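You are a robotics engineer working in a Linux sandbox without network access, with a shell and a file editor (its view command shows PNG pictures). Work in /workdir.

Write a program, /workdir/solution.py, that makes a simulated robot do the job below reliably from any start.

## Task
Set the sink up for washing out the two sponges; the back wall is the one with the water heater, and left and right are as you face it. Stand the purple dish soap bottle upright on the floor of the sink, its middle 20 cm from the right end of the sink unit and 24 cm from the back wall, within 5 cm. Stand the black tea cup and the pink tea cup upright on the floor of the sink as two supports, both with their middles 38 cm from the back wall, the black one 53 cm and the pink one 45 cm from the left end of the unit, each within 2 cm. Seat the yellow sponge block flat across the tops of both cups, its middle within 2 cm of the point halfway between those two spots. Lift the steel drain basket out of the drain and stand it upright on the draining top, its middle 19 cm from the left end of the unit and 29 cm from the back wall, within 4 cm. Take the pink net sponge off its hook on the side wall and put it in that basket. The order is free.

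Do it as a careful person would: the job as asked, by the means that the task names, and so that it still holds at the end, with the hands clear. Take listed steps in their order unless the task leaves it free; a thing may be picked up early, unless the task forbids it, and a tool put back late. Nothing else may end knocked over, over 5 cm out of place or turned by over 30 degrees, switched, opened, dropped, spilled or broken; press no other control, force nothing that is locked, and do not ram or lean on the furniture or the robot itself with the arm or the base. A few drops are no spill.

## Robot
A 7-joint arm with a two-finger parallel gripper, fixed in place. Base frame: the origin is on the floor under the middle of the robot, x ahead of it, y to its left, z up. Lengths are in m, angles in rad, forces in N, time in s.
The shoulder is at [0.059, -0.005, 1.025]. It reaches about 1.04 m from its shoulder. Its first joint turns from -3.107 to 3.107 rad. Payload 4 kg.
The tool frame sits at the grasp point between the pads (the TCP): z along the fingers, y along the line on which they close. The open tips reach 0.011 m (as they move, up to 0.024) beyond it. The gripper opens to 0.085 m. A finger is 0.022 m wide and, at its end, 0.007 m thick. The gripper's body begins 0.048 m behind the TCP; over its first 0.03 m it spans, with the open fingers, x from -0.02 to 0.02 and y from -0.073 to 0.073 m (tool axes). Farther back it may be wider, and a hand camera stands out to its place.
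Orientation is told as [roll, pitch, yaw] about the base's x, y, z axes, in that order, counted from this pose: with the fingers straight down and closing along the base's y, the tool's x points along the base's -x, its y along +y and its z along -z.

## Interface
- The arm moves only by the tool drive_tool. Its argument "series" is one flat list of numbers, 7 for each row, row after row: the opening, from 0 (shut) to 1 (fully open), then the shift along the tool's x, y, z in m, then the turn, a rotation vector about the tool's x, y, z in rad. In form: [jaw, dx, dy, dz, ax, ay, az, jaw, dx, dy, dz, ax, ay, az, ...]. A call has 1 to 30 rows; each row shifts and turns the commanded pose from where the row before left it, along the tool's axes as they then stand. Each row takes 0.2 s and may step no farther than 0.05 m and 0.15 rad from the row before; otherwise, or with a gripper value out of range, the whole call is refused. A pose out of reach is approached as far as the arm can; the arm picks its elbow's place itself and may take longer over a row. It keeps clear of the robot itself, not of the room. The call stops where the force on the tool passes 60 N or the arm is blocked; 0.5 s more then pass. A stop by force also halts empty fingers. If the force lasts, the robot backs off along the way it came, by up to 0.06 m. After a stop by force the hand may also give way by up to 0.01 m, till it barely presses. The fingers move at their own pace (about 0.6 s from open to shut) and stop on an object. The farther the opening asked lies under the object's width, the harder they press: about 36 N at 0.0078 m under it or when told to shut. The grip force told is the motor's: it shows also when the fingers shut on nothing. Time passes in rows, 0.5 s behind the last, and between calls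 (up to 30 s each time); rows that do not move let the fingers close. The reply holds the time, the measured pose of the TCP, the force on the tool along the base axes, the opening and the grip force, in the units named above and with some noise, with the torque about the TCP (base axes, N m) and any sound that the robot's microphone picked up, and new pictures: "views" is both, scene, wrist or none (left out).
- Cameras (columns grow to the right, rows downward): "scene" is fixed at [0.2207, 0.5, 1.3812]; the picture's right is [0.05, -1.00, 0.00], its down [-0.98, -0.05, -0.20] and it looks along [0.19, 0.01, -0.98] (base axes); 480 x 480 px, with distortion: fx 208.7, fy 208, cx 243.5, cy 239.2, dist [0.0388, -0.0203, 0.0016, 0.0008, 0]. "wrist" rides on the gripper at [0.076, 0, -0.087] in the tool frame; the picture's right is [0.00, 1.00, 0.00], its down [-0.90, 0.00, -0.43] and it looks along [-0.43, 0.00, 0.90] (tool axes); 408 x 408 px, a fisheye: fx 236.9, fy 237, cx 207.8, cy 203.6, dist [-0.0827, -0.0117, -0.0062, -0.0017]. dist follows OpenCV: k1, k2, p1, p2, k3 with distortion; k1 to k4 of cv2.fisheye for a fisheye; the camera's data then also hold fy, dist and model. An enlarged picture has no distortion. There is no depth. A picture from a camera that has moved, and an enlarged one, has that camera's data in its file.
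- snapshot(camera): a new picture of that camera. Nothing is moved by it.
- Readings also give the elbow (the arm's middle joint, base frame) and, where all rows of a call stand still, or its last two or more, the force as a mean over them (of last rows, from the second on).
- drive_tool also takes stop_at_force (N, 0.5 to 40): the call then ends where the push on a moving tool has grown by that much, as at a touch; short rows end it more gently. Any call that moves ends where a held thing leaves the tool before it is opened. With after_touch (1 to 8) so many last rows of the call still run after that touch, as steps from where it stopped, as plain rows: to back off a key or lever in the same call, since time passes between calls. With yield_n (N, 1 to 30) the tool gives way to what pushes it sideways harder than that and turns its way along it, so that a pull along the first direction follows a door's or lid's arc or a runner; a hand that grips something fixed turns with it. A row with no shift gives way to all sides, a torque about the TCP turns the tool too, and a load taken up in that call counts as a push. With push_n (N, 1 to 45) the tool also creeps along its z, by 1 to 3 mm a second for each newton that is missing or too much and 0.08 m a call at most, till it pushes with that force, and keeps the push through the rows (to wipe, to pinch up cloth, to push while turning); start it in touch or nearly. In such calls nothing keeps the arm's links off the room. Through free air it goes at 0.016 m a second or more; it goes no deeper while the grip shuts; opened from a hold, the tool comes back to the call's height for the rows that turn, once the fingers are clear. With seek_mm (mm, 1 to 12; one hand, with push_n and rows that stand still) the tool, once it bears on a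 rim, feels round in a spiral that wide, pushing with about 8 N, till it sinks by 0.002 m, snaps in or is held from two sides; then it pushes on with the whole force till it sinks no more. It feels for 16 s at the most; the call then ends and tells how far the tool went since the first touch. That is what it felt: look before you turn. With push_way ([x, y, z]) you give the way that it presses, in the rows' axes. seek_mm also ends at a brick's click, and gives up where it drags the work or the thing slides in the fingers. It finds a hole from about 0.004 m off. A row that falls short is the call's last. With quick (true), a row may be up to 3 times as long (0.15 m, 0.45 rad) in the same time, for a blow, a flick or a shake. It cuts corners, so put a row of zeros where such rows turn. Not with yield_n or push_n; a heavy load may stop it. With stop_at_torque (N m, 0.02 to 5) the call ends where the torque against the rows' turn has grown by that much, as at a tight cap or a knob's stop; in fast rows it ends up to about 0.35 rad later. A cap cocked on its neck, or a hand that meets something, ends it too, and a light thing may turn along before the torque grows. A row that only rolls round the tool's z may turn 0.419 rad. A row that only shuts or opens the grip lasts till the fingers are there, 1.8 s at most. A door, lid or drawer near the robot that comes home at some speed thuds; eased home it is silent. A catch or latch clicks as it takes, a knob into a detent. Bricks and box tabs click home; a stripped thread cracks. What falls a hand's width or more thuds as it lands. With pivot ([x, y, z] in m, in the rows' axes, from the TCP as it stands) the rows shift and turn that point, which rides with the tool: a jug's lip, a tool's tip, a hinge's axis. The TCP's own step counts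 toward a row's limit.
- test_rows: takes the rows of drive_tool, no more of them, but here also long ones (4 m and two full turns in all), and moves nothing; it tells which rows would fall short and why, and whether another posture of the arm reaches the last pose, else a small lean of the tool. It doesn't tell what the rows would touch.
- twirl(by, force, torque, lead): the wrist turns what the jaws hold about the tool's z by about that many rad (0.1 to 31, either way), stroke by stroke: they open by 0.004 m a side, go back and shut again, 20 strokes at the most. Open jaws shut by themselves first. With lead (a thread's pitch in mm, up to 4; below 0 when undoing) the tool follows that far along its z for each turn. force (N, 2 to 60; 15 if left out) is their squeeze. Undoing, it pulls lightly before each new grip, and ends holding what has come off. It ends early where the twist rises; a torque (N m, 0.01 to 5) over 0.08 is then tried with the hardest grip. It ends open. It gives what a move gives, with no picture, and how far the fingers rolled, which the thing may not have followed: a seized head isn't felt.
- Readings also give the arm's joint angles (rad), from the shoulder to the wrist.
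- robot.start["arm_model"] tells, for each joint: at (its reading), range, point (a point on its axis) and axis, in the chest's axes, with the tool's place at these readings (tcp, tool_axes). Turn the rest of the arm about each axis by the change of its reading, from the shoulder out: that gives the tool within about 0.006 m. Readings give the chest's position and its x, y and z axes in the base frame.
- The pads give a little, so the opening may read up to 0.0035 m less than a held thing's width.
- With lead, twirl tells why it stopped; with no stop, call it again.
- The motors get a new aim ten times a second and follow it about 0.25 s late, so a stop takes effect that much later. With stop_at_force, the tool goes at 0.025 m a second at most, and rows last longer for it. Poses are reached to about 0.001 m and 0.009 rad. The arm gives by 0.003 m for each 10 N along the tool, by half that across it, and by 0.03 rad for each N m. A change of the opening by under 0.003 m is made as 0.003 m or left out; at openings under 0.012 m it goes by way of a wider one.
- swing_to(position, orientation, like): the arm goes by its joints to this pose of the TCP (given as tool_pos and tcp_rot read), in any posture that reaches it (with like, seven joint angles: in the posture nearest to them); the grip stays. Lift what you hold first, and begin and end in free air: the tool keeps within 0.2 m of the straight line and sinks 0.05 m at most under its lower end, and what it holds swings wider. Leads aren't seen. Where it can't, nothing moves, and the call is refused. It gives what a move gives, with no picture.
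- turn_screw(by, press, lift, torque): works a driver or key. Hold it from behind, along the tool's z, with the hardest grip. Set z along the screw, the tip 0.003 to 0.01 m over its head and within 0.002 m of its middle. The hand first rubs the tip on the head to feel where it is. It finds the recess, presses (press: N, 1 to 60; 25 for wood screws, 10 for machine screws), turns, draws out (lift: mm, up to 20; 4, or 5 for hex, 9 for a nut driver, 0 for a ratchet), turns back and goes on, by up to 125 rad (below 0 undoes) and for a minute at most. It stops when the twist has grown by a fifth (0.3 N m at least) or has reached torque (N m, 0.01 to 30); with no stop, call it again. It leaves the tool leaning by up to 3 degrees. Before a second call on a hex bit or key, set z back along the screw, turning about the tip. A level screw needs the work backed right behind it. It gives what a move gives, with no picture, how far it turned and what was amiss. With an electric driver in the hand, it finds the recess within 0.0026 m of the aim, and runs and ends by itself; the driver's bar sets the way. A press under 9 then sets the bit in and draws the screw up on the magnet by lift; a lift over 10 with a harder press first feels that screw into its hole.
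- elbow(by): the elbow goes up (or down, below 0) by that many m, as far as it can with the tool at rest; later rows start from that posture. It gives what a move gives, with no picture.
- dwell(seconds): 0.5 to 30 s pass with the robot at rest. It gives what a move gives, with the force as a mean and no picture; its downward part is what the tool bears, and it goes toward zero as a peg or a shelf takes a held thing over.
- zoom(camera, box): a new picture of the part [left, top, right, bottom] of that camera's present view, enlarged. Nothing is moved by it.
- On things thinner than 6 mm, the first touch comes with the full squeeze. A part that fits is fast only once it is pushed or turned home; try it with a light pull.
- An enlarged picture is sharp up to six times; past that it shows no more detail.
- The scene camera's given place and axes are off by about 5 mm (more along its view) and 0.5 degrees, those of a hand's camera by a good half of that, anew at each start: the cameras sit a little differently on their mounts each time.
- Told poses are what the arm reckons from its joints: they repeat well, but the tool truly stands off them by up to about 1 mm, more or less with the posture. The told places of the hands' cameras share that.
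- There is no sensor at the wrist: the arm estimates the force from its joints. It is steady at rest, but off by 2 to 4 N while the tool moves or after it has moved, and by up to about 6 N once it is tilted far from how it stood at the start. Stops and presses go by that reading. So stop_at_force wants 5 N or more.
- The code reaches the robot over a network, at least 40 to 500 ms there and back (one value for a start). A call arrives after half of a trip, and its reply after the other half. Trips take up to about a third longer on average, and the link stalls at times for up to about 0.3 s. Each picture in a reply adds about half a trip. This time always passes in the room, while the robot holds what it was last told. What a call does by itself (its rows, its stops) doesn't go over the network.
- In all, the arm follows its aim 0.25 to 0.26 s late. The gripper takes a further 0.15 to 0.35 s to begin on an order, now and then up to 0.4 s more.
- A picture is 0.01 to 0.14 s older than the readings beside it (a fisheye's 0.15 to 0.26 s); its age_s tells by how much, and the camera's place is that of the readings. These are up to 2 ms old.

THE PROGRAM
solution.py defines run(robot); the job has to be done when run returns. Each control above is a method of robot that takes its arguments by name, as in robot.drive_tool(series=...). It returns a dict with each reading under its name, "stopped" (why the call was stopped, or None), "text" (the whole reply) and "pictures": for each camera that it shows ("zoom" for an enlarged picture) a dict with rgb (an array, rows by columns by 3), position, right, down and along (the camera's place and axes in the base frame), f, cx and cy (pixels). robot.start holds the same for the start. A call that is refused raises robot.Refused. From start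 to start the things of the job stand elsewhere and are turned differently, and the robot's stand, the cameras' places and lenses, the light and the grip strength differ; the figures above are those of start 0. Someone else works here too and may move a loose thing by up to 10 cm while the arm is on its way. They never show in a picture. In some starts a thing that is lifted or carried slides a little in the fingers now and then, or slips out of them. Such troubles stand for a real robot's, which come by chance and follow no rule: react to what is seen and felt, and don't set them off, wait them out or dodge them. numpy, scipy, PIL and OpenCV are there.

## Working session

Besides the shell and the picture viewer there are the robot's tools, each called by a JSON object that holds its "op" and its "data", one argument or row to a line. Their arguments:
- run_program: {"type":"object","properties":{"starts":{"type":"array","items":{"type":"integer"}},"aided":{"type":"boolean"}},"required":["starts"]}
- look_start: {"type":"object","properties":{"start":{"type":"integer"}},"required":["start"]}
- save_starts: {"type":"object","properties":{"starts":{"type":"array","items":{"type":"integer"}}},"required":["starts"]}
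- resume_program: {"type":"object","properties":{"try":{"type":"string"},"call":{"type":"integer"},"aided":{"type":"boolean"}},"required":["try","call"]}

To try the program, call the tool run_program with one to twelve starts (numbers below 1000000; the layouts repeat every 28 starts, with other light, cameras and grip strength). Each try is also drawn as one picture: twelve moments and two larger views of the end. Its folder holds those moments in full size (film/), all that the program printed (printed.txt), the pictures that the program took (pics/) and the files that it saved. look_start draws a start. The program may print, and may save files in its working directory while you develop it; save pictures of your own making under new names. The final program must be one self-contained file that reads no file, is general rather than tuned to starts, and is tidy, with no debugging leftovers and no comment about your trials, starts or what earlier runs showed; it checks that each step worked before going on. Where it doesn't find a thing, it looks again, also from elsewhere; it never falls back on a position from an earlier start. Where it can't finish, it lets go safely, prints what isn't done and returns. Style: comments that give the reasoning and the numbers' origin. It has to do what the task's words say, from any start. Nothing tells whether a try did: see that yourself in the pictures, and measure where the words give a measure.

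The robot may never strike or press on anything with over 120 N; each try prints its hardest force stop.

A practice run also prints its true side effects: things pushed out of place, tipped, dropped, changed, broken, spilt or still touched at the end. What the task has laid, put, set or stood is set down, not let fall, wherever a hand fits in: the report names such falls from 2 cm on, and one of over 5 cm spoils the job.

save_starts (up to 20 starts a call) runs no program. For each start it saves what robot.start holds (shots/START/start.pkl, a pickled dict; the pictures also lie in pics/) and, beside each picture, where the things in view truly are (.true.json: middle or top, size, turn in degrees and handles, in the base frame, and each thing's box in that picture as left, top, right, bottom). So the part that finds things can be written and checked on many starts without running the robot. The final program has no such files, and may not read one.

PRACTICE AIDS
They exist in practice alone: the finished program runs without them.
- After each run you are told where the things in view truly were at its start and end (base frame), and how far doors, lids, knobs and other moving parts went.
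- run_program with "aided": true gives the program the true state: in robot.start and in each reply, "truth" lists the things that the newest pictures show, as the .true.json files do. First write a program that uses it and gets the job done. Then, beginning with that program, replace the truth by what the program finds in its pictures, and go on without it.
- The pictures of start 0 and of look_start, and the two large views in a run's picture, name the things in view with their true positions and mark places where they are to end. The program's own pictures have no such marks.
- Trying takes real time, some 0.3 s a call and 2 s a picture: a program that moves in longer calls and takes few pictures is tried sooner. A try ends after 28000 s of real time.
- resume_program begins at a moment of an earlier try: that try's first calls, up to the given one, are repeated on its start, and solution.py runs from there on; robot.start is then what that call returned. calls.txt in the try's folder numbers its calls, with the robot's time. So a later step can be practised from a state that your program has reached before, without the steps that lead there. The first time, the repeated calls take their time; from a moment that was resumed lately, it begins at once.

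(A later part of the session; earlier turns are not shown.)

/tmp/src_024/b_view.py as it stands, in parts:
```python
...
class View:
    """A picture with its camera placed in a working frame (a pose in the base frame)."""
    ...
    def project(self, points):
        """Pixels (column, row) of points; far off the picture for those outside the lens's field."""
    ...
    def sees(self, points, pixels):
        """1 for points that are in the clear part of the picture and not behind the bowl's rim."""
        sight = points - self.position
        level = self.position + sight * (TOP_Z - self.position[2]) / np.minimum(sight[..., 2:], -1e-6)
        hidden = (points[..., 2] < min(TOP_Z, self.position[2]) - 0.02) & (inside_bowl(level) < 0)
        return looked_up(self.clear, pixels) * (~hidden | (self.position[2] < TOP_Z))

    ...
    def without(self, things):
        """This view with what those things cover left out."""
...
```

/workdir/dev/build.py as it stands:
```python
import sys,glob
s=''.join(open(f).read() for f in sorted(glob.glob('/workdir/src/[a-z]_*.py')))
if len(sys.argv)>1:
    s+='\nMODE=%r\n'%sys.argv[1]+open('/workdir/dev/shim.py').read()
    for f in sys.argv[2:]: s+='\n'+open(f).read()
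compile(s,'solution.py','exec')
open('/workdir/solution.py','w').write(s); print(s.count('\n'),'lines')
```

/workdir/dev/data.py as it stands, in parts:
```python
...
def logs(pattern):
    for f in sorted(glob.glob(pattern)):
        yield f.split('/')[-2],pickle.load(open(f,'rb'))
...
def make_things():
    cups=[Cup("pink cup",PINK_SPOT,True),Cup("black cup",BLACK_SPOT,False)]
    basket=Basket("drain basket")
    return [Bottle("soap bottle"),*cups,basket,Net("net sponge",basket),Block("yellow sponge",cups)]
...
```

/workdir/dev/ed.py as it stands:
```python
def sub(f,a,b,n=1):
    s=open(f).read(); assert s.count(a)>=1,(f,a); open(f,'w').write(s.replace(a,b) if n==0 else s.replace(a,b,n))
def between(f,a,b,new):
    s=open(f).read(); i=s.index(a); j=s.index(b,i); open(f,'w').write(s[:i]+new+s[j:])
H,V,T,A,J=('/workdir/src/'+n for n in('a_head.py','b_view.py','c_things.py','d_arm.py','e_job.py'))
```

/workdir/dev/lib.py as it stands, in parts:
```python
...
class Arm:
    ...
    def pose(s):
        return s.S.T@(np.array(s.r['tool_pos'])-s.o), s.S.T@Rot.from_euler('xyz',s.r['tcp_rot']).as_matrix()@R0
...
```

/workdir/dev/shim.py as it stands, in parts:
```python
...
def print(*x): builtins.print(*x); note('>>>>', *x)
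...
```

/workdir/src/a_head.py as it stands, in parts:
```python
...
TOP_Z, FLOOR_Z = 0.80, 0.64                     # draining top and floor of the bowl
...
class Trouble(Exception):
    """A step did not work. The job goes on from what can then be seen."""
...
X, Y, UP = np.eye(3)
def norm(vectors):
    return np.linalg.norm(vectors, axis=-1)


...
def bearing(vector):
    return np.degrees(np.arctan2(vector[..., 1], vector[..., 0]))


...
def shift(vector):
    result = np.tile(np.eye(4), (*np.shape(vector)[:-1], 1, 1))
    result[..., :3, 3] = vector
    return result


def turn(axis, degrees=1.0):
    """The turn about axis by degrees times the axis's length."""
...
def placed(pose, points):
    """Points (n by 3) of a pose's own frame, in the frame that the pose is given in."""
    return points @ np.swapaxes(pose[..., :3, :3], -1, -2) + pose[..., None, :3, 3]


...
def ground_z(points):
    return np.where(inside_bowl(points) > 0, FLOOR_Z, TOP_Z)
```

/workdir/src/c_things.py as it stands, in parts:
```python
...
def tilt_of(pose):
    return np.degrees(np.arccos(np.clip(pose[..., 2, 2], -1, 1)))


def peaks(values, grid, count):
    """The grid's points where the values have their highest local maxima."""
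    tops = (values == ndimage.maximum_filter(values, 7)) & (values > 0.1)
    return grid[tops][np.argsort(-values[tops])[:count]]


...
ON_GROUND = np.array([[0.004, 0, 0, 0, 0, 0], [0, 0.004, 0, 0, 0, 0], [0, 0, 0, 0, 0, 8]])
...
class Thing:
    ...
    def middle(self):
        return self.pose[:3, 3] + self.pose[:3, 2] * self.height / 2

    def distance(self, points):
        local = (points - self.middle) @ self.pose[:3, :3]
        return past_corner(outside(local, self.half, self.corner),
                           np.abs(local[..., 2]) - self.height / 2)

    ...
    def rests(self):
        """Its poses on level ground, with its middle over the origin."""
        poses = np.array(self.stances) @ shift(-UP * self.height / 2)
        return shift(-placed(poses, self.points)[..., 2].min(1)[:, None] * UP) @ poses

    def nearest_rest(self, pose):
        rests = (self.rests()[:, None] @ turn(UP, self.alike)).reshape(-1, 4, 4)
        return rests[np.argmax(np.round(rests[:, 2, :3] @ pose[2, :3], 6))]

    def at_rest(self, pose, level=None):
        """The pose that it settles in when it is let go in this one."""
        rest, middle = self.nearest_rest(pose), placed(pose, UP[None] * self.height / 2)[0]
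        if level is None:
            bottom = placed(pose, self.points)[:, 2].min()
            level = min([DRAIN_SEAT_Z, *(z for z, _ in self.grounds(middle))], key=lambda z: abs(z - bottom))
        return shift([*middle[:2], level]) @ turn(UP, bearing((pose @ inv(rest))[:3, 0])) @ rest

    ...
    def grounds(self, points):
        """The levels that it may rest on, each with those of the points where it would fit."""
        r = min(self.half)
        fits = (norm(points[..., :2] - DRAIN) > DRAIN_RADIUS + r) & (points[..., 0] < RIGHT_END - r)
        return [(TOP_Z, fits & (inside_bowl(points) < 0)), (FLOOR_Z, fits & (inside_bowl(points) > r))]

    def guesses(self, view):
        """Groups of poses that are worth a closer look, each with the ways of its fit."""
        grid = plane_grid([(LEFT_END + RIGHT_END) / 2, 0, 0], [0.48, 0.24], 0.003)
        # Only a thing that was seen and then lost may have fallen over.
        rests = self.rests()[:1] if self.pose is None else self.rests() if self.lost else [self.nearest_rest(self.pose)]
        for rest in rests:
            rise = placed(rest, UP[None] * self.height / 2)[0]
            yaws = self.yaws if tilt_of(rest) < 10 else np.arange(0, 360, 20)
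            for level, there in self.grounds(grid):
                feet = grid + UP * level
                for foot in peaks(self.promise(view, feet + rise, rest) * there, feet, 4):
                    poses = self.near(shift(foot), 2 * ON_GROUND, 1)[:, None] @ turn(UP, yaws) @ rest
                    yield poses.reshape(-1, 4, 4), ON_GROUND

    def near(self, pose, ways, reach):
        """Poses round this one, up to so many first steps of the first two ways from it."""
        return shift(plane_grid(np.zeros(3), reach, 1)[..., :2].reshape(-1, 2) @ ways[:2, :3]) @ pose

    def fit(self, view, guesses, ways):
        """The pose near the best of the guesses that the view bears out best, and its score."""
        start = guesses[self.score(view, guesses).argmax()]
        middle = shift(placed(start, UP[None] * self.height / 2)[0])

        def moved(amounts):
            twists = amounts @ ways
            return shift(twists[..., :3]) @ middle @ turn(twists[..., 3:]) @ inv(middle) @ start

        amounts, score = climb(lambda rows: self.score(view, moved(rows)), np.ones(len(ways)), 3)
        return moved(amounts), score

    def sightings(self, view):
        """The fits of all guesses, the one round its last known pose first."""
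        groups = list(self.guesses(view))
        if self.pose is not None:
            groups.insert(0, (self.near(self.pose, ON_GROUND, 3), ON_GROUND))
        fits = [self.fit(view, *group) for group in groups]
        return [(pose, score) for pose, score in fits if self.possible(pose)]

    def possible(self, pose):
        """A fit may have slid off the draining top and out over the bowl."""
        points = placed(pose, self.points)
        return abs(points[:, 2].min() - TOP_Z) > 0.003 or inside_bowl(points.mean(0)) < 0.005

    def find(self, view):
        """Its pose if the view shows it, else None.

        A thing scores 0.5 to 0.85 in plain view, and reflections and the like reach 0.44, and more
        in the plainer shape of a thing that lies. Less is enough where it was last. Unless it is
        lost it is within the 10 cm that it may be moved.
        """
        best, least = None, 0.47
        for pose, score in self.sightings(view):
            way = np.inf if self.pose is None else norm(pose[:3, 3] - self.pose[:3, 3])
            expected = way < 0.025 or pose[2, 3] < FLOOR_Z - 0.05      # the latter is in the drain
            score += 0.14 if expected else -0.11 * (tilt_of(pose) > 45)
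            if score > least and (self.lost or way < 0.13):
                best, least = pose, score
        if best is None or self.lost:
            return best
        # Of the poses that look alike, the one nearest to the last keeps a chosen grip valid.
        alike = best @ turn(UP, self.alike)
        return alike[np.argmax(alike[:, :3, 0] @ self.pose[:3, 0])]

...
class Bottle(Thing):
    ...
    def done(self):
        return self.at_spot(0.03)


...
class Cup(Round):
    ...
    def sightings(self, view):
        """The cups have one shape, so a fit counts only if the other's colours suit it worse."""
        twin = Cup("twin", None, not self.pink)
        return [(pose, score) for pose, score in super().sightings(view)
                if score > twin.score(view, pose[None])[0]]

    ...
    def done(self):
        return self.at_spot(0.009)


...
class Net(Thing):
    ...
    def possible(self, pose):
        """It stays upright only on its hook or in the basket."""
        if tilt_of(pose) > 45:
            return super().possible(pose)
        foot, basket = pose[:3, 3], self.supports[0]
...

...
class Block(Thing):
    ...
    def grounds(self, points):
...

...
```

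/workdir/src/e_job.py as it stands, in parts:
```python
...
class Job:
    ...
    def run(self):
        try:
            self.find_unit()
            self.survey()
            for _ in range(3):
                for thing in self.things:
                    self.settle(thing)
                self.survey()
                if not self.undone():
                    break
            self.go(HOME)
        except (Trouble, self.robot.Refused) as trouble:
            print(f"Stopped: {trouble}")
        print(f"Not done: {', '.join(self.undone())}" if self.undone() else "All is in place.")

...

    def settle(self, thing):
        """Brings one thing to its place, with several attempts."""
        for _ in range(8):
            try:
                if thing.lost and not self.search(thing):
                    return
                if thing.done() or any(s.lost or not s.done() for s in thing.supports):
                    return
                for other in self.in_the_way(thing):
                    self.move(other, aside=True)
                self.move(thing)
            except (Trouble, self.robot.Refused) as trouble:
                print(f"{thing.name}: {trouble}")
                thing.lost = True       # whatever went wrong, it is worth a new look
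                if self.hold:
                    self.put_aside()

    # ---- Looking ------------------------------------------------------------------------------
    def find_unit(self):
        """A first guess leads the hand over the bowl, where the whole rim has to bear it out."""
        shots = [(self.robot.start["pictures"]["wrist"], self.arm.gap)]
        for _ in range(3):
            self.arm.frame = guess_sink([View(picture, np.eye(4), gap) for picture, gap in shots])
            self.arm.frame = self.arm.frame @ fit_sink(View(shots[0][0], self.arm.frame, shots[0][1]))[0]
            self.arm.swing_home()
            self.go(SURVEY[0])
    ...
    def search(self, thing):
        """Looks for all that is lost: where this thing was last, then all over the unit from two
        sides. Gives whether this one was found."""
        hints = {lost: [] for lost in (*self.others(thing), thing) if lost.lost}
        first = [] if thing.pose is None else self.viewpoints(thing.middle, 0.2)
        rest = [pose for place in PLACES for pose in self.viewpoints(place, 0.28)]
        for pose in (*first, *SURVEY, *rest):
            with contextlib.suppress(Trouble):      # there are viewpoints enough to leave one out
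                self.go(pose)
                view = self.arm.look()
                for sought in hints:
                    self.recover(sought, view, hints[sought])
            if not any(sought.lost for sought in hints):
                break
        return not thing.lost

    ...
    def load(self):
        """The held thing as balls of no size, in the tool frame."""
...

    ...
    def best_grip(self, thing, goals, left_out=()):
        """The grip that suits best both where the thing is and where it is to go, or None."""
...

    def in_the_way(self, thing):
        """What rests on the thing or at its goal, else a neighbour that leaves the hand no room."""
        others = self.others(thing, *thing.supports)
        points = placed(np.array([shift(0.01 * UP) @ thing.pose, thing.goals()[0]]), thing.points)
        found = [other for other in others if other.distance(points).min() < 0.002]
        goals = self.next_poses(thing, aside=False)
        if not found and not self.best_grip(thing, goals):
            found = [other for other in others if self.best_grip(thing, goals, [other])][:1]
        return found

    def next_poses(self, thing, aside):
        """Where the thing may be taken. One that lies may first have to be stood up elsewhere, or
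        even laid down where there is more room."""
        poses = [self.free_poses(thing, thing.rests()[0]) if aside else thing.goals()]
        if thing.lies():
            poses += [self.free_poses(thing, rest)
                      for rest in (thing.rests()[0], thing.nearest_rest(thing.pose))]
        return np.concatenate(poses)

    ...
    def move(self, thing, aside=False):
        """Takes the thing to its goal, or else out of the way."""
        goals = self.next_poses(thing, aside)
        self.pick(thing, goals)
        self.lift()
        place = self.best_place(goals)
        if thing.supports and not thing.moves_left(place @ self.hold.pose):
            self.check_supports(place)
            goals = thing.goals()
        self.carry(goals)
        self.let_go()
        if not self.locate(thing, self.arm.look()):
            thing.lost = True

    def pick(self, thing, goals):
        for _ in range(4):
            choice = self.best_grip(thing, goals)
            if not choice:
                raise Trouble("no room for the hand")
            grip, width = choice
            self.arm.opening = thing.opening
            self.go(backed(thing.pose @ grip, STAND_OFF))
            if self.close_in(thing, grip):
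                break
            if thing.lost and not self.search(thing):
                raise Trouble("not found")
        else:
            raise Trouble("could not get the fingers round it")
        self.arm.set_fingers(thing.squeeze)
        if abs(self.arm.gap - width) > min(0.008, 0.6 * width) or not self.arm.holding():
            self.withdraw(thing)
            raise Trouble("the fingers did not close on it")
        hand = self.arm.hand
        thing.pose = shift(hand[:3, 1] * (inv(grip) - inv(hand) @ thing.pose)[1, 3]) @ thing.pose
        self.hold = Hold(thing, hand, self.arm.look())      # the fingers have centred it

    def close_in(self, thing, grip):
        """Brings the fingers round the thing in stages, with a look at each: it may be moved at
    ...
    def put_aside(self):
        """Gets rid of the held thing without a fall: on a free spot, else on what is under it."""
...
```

View /workdir/dev/m.png

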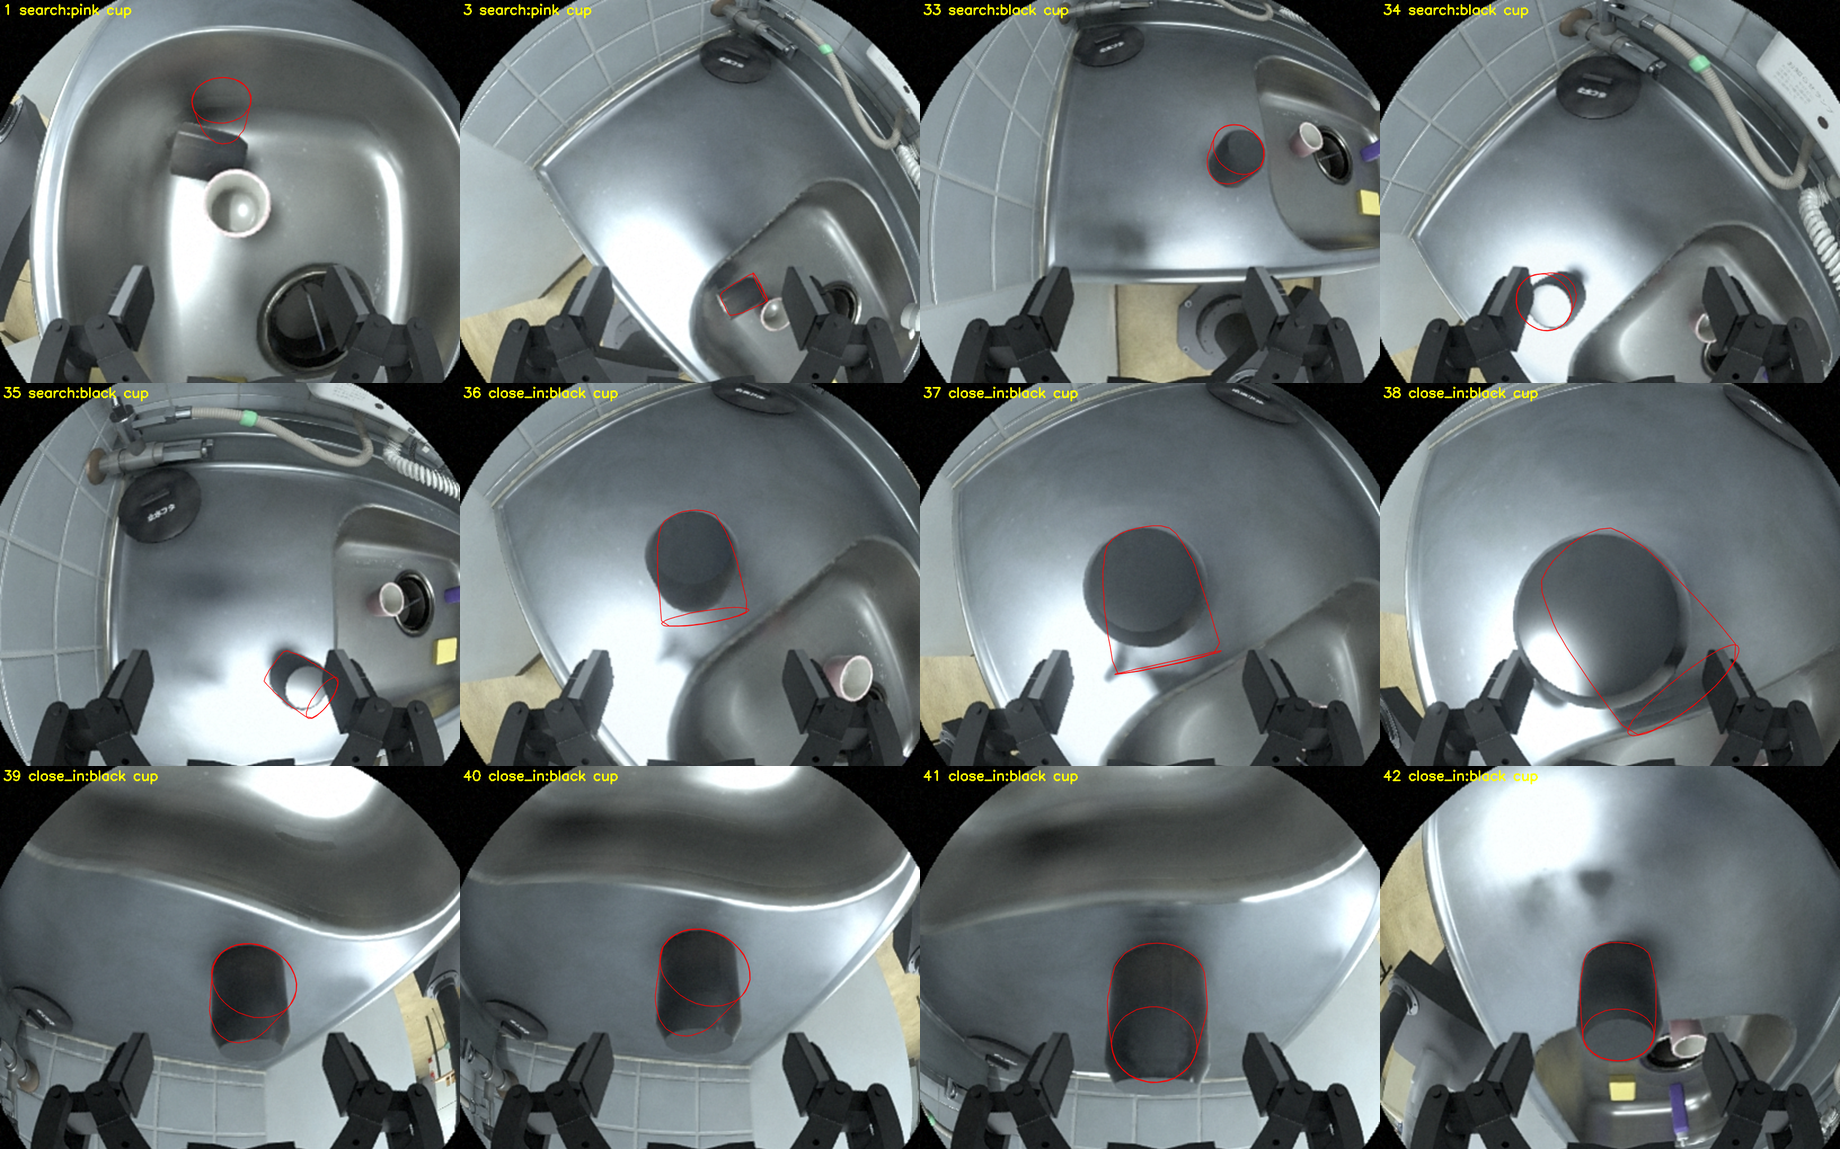

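```bash
cd /workdir; cat > dev/t_flip.py <<'E'
exec(open('/workdir/dev/data.py').read())
import re,os,sys
if os.environ.get('X'): exec(open(os.environ['X']).read())
cases=[]
for run,L in logs('/workdir/runs/021*/log.pkl'):
    laid={}
    for l in open(f'/workdir/runs/{run}/out.txt').read().split('\n'):
        m=re.search(r'look (\d+) ',l)
        if m:
            i=int(m.group(1))
            for n,P in laid.items():
                if 'cup' in n and not L[i]['held']: cases.append((run[-2:],i,L[i],n,P,None))
        if l.startswith('LAID'): n,r=l[5:].split(' [',1); laid[n]=np.array(eval('['+r))
k=make_things()[2]; R=k.rests()[1]
P=shift([-.213,-.099,FLOOR_Z])@turn(UP,-102-bearing(R[:3,2]))@R
L=pickle.load(open('/workdir/runs/024_start30/log.pkl','rb'))
for i in [36,37,38,39,45,46,47,48,49,50,93,95,96]: cases.append(('24',i,L[i],'black cup',P,shift([-.148,-.068,FLOOR_Z])))
for i in [108,109,110,111,112,113]: cases.append(('24',i,L[i],'black cup',P,shift([-.175,.04,FLOOR_Z])))
L=pickle.load(open('/workdir/runs/025_start30/log.pkl','rb'))
for i in [0,1,2,3,4,5]: cases.append(('25',i,L[i],'black cup',P,shift([-.148,-.068,FLOOR_Z])))
for i in [18,19,20]: cases.append(('25',i,L[i],'black cup',P,L[i]['poses']['pink cup']))
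def one(c):
    run,i,e,n,P,pk=c
    ths=make_things(); th=[t for t in ths if t.name==n][0]; v=View(e['picture'],e['frame'],e['gap'])
    th.pose=P; m=th.middle; px=v.project(m[None])
    if v.sees(m[None],px)[0]<.5: return
    for t in ths:
        if t is not th: t.pose=e['poses'][t.name]
    if pk is not None: ths[1].pose=pk
    v=v.without([t for t in ths if t is not th]); F=shift(m)@turn(UP,180)@shift(-m)@P
    a,b=(th.fit(v,(th.near(np.eye(4),ON_GROUND/2,4)[:,None]@shift(m)@turn(UP,np.arange(-10,11,5))@shift(-m)@Q).reshape(-1,4,4),ON_GROUND)[1] for Q in(P,F))
    th.pose=shift(m*[1,1,0]+[.07,0,ground_z(m)]); t0=time.time()
    R=sorted(th.sightings(v),key=lambda r:-r[1]); mid=lambda Q:placed(Q,UP[None]*th.height/2)[0]
    ok=lambda Q:norm(mid(Q)-m)<.02 and Q[:3,2]@P[:3,2]>.95
    got=max([s for Q,s in R if ok(Q)],default=0); rival=max([s for Q,s in R if norm(mid(Q)-m)>.03],default=0)
    return '%s/%d %s d%.2f true %.2f flip %+.2f got %.2f rival %.2f %s'%(run,i,n[0],norm(v.position-m),a,b-a,got,rival,('FLIP' if b>a else '')+(' MISS' if got<a-.1 else '')),(a,b-a,got,rival,time.time()-t0)
from multiprocessing import Pool
cv2.setNumThreads(1)
with Pool(2) as p: O=[o for o in p.map(one,cases) if o]
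for s,x in O:
    if len(sys.argv)>1 or 'FLIP' in s or 'MISS' in s or x[1]>-.05: print(s)
A=np.array([x for s,x in O]); print(len(A),'pct 5/50/95',np.percentile(A,[5,50,95],axis=0).T.round(2).tolist())
E
python dev/t_flip.py
```

```text
28/20 b d0.30 true 0.76 flip -0.16 got 0.00 rival 0.31  MISS
28/24 b d0.54 true 0.45 flip -0.03 got 0.00 rival 0.46  MISS
28/25 b d0.51 true 0.45 flip -0.03 got 0.00 rival 0.63  MISS
28/30 p d0.30 true 0.54 flip +0.00 got 0.00 rival 0.25 FLIP MISS
28/34 p d0.49 true 0.63 flip -0.15 got 0.51 rival 0.29  MISS
29/11 p d0.30 true 0.75 flip -0.14 got 0.00 rival 0.11  MISS
24/36 b d0.32 true 0.58 flip -0.06 got 0.00 rival 0.43  MISS
24/39 b d0.53 true 0.72 flip -0.04 got 0.00 rival 0.66  MISS
24/48 b d0.18 true 0.65 flip -0.20 got 0.00 rival 0.26  MISS
24/49 b d0.30 true 0.68 flip -0.11 got 0.00 rival 0.34  MISS
24/95 b d0.20 true 0.71 flip -0.25 got 0.39 rival 0.57  MISS
24/96 b d0.17 true 0.60 flip -0.17 got 0.00 rival 0.24  MISS
24/109 b d0.17 true 0.63 flip -0.19 got 0.00 rival 0.27  MISS
24/110 b d0.13 true 0.59 flip -0.11 got 0.00 rival 0.42  MISS
24/113 b d0.21 true 0.65 flip -0.17 got 0.00 rival 0.59  MISS
25/0 b d0.30 true 0.78 flip -0.16 got 0.00 rival 0.45  MISS
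25/3 b d0.53 true 0.73 flip -0.03 got 0.00 rival 0.64  MISS
25/5 b d0.30 true 0.70 flip -0.21 got 0.00 rival 0.36  MISS
50 pct 5/50/95 [[0.53, 0.68, 0.79], [-0.21, -0.14, -0.03], [0.0, 0.6, 0.79], [0.24, 0.37, 0.63], [0.25, 0.4, 0.54]]
```

```bash
cd /workdir; python - <<'E'
exec(open('/workdir/dev/ed.py').read())
sub(T,'''        return self.pose[:3, 3] + self.pose[:3, 2] * self.height / 2
''','''        return self.middle_of(self.pose)

    def middle_of(self, poses):
        return poses[..., :3, 3] + poses[..., :3, 2] * self.height / 2
''')
sub(T,"rest, middle = self.nearest_rest(pose), placed(pose, UP[None] * self.height / 2)[0]","rest, middle = self.nearest_rest(pose), self.middle_of(pose)")
sub(T,'''            rise = placed(rest, UP[None] * self.height / 2)[0]
            yaws = self.yaws if tilt_of(rest) < 10 else np.arange(0, 360, 20)
            for level, there in self.grounds(grid):
                feet = grid + UP * level
                for foot in peaks(self.promise(view, feet + rise, rest) * there, feet, 4):
                    poses = self.near(shift(foot), 2 * ON_GROUND, 1)[:, None] @ turn(UP, yaws) @ rest
                    yield poses.reshape(-1, 4, 4), ON_GROUND
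''','''            yaws, reach = (self.yaws, 1) if tilt_of(rest) < 45 else (np.arange(0, 180, 15), 3)
            for level, there in self.grounds(grid):
                feet = grid + UP * level
                promise = self.promise(view, feet + self.middle_of(rest), rest)
                for foot in peaks(promise * there, feet, 4):
                    spots = self.near(shift(foot), 2 * ON_GROUND, reach)
                    yield (spots[:, None] @ turn(UP, yaws) @ rest).reshape(-1, 4, 4), ON_GROUND
''')
sub(T,"middle = shift(placed(start, UP[None] * self.height / 2)[0])","middle = shift(self.middle_of(start))")
sub(T,'''        return [(pose, score) for pose, score in fits if self.possible(pose)]
''','''        for pose in [pose for pose, _ in fits if tilt_of(pose) > 45]:
            middle = shift(self.middle_of(pose))    # what lies may as well lie the other way round
            other_way = middle @ turn(UP, 180) @ inv(middle) @ pose
            fits.append(self.fit(view, self.near(other_way, ON_GROUND, 3), ON_GROUND))
        return [(pose, score) for pose, score in fits if self.possible(pose)]
''')
sub(T,"norm(pose[:3, 3] - self.pose[:3, 3])\n            expected","norm(self.middle_of(pose) - self.middle)\n            expected")
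E
python dev/t_flip.py
```

```text
28/24 b d0.54 true 0.45 flip -0.03 got 0.00 rival 0.61  MISS
28/25 b d0.51 true 0.45 flip -0.03 got 0.00 rival 0.63  MISS
28/30 p d0.30 true 0.54 flip +0.00 got 0.00 rival 0.30 FLIP MISS
28/34 p d0.49 true 0.63 flip -0.15 got 0.51 rival 0.29  MISS
24/36 b d0.32 true 0.58 flip -0.06 got 0.00 rival 0.58  MISS
24/39 b d0.53 true 0.72 flip -0.04 got 0.72 rival 0.66 
24/47 b d0.23 true 0.64 flip -0.20 got 0.00 rival 0.34  MISS
24/95 b d0.20 true 0.71 flip -0.25 got 0.00 rival 0.58  MISS
24/109 b d0.17 true 0.63 flip -0.19 got 0.00 rival 0.32  MISS
24/110 b d0.13 true 0.59 flip -0.11 got 0.00 rival 0.42  MISS
25/3 b d0.53 true 0.73 flip -0.03 got 0.73 rival 0.66 
25/18 b d0.21 true 0.58 flip -0.15 got 0.48 rival 0.50  MISS
50 pct 5/50/95 [[0.53, 0.68, 0.79], [-0.21, -0.14, -0.03], [0.0, 0.67, 0.79], [0.26, 0.45, 0.66], [0.43, 0.65, 0.98]]
```

```bash
cd /workdir; python - <<'E'
exec(open('/workdir/dev/ed.py').read())
between(J,'    def settle(self, thing):','    # ---- Looking','''    def settle(self, thing):
        """Brings one thing to its place, with several attempts."""
        for _ in range(8):
            if thing.lost and not self.search(thing):
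                return
            if thing.done() or any(s.lost or not s.done() for s in thing.supports):
                return
            handled = self.in_the_way(thing) or thing
            try:
                self.move(handled, aside=handled is not thing)
            except (Trouble, self.robot.Refused) as trouble:
                print(f"{handled.name}: {trouble}")
                handled.lost = True     # whatever went wrong, it is worth a new look
                if self.hold:
                    self.put_aside()

''')
between(J,'    def in_the_way(','    def next_poses(','''    def in_the_way(self, thing):
        """What rests on the thing or at its goal, else a neighbour that leaves the hand no room."""
        others = self.others(thing, *thing.supports)
        points = placed(np.array([shift(0.01 * UP) @ thing.pose, thing.goals()[0]]), thing.points)
        found = [other for other in others if other.distance(points).min() < 0.002]
        goals = self.next_poses(thing, aside=False)
        if not found and not self.best_grip(thing, goals):
            found = [other for other in others if self.best_grip(thing, goals, [other])]
        return found[0] if found else None

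''')
sub(J,'''        goals = self.next_poses(thing, aside)
        self.pick(thing, goals)
''','''        goals = self.pick(thing, aside)
''')
sub(J,'''    def pick(self, thing, goals):
        for _ in range(4):
            choice = self.best_grip(thing, goals)
''','''    def pick(self, thing, aside):
        """Grips the thing, and gives the poses that it may be taken to."""
        for _ in range(5):
            if thing.lost and not self.search(thing):
                raise Trouble("not found")
            goals = self.next_poses(thing, aside)
            choice = self.best_grip(thing, goals)
''')
sub(J,'''                break
            if thing.lost and not self.search(thing):
                raise Trouble("not found")
        else:''','''                break
        else:''')
sub(J,'''      # the fingers have centred it
''','''      # the fingers have centred it
        return goals
''')
sub(J,"with contextlib.suppress(Trouble):      # there are viewpoints enough to leave one out","# There are viewpoints enough to leave out one that cannot be reached.\n            with contextlib.suppress(Trouble, self.robot.Refused):")
sub(J,'''            for _ in range(3):
                for thing in self.things:''','''            for _ in range(4):
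                for thing in self.things:''')
E
python dev/build.py log dev/x4.py
```

```text
1613 lines
```

{"op": "resume_program", "data": {
  "try": "024_start30",
  "call": 112,
  "aided": true
}}

```text
start 30: the program ran to its end; ended at 1127 s after 449 calls; force stops 0; side effects: none; picture: runs/026_start30/film.png
truly, at the start (base frame, m): dish soap bottle middle [0.136, 0.646, 0.894], turned -36.0 degrees; sink bowl top [0.485, 0.279, 0.64], turned -45.0 degrees; tea cup middle [0.035, 0.573, 0.839], turned -45.0 degrees; tea cup middle [0.116, 0.505, 0.839], turned 2.0 degrees; kitchen sponge middle [0.516, 0.134, 0.655]; drain basket middle [0.52, 0.311, 0.588], turned -25.0 degrees; draining top top [0.127, 0.58, 0.8], turned -45.0 degrees; net sponge middle [0.662, -0.005, 1.163], turned -40.0 degrees; heater outlet hose middle [0.483, 0.453, 0.988], turned to 0.0 degrees (shut 0.0, open 40.0); heater ignition button middle [0.451, 0.522, 1.093], slid to -0.0 (shut 0.0, open 0.005); heater temperature dial middle [0.462, 0.533, 1.093], turned to 100.0 degrees (shut 0.0, open 200.0); cold tap spout middle [0.676, 0.344, 0.922], turned to 0.0 degrees (shut 0.0, open 100.0); heater water valve middle [0.655, 0.47, 1.049], turned to 180.0 degrees (shut 0.0, open 180.0); cold tap handle middle [0.693, 0.431, 1.042], turned to 0.0 degrees (shut 0.0, open 150.0); heater capacity slider middle [0.459, 0.576, 1.018], slid to 0.032 (shut 0.0, open 0.032)
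truly, at the end (base frame, m): dish soap bottle middle [0.65, 0.215, 0.734], turned -33.0 degrees; sink bowl top [0.485, 0.279, 0.64], turned -45.0 degrees; tea cup middle [0.373, 0.3, 0.679], turned 156.0 degrees; tea cup middle [0.312, 0.358, 0.679], turned -1.0 degrees; kitchen sponge middle [0.336, 0.332, 0.733]; drain basket middle [0.192, 0.606, 0.838], turned 15.0 degrees; draining top top [0.127, 0.58, 0.8], turned -45.0 degrees; net sponge middle [0.205, 0.573, 0.876], turned 105.0 degrees; heater outlet lever middle [0.513, 0.338, 0.94], turned to 0.0 degrees (shut 0.0, open 70.0); heater outlet hose middle [0.483, 0.453, 0.988], turned to 0.0 degrees (shut 0.0, open 40.0); heater ignition button middle [0.451, 0.522, 1.093], slid to -0.0 (shut 0.0, open 0.005); heater temperature dial middle [0.462, 0.533, 1.093], turned to 100.0 degrees (shut 0.0, open 200.0); heater water valve middle [0.655, 0.47, 1.049], turned to 180.0 degrees (shut 0.0, open 180.0); cold tap spout middle [0.676, 0.344, 0.922], turned to 0.0 degrees (shut 0.0, open 100.0)
truly, parts that move: heater outlet hose turns from 0 (shut) to 40 (open) degrees: 0 at the start, 0 to 0 on the way, 0 at the end; heater ignition button slides from 0 (shut) to 5 (open) mm: -0 at the start, -0 to -0 on the way, -0 at the end; heater temperature dial turns from 0 (shut) to 200 (open) degrees: 100 at the start, 100 to 100 on the way, 100 at the end; cold tap spout turns from 0 (shut) to 100 (open) degrees: 0 at the start, 0 to 0 on the way, 0 at the end; heater water valve turns from 0 (shut) to 180 (open) degrees: 180 at the start, 180 to 180 on the way, 180 at the end; cold tap handle turns from 0 (shut) to 150 (open) degrees: 0 at the start, 0 to 0 on the way, 0 at the end; heater capacity slider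 slides from 0 (shut) to 32 (open) mm: 32 at the start, 32 to 32 on the way, 32 at the end; heater battery drawer slides from 0 (shut) to 85 (open) mm: 0 at the start, 0 to 0 on the way, 0 at the end
black cup: no room for the hand
black cup: no room for the hand
black cup: no room for the hand
black cup: no room for the hand
black cup: no room for the hand
black cup: no room for the hand
black cup: no room for the hand
black cup: no room for the hand
black cup: could not get the fingers round it
black cup: could not get the fingers round it
black cup: could not get the fingers round it
All is in place.
```

```bash
cd /workdir; f=runs/026_start30/out.txt; grep -n "^move\|^>>>>\|^survey\|^search\|^close_in\|NEAR" $f | tr '\n' ';' | sed 's/could not get the fingers round it/CNG/g; s/no room for the hand/NR/g; s/ cup//g; s/  */ /g' | cut -c1-1500
```

```text
2:search pink;21:move black;23:>>>> black: NR;24:move black;26:search black;40:close_in black;49:>>>> black: NR;50:move black;52:search black;67:close_in black;76:>>>> black: NR;77:move black;79:search black;95:close_in black;104:>>>> black: NR;105:move black;107:search black;122:close_in black;131:>>>> black: NR;132:move black;134:search black;146:>>>> black: NR;147:move black;149:search black;165:close_in black;174:>>>> black: NR;175:move black;177:search black;194:close_in black;203:>>>> black: NR;204:search black;218:move pink;221:close_in pink;258:move black;262:close_in black;274:close_in black;280:close_in black;289:close_in black;302:close_in black;307:>>>> black: CNG;308:search black;320:move black;325:close_in black;337:close_in black;343:close_in black;352:close_in black;361:close_in black;372:>>>> black: CNG;373:search black;385:move black;390:close_in black;402:close_in black;408:close_in black;420:close_in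 black;426:close_in black;437:>>>> black: CNG;438:search black;450:move black;455:close_in black;468:close_in black;474:close_in black;483:close_in black;516:move black;521: ARM NEAR 0.057 elbow [-0.3 -0.31 1.34] wrist [-0.54 -0.15 1.2 ];523:close_in black;534:close_in black;539: ARM NEAR 0.049 elbow [-0.3 -0.29 1.34] wrist [-0.54 -0.16 1.19];541: ARM NEAR 0.058 elbow [-0.24 -0.21 1.3 ] wrist [-0.4 0.04 1.18];543: ARM NEAR 0.057 elbow [-0.14 -0.22 1.33] wrist [-0.18 0.04 1.16];544:close_in black;548: ARM NEAR 0.057 elbow [-0.14 -0.22 1.33] wrist [-0.18 0.04 1.1
```

```bash
cd /workdir; ls; wc -l src/*.py; ls runs | tail -12
```

```text
dev
pics
runs
shots
solution.py
src
start0
  108 src/a_head.py
  243 src/b_view.py
  457 src/c_things.py
  264 src/d_arm.py
  431 src/e_job.py
 1503 total
020_start28
020_start29
021_start28
021_start29
022_start29
023_start29
024_start30
024_start31
024_start32
024_start33
025_start30
026_start30
```

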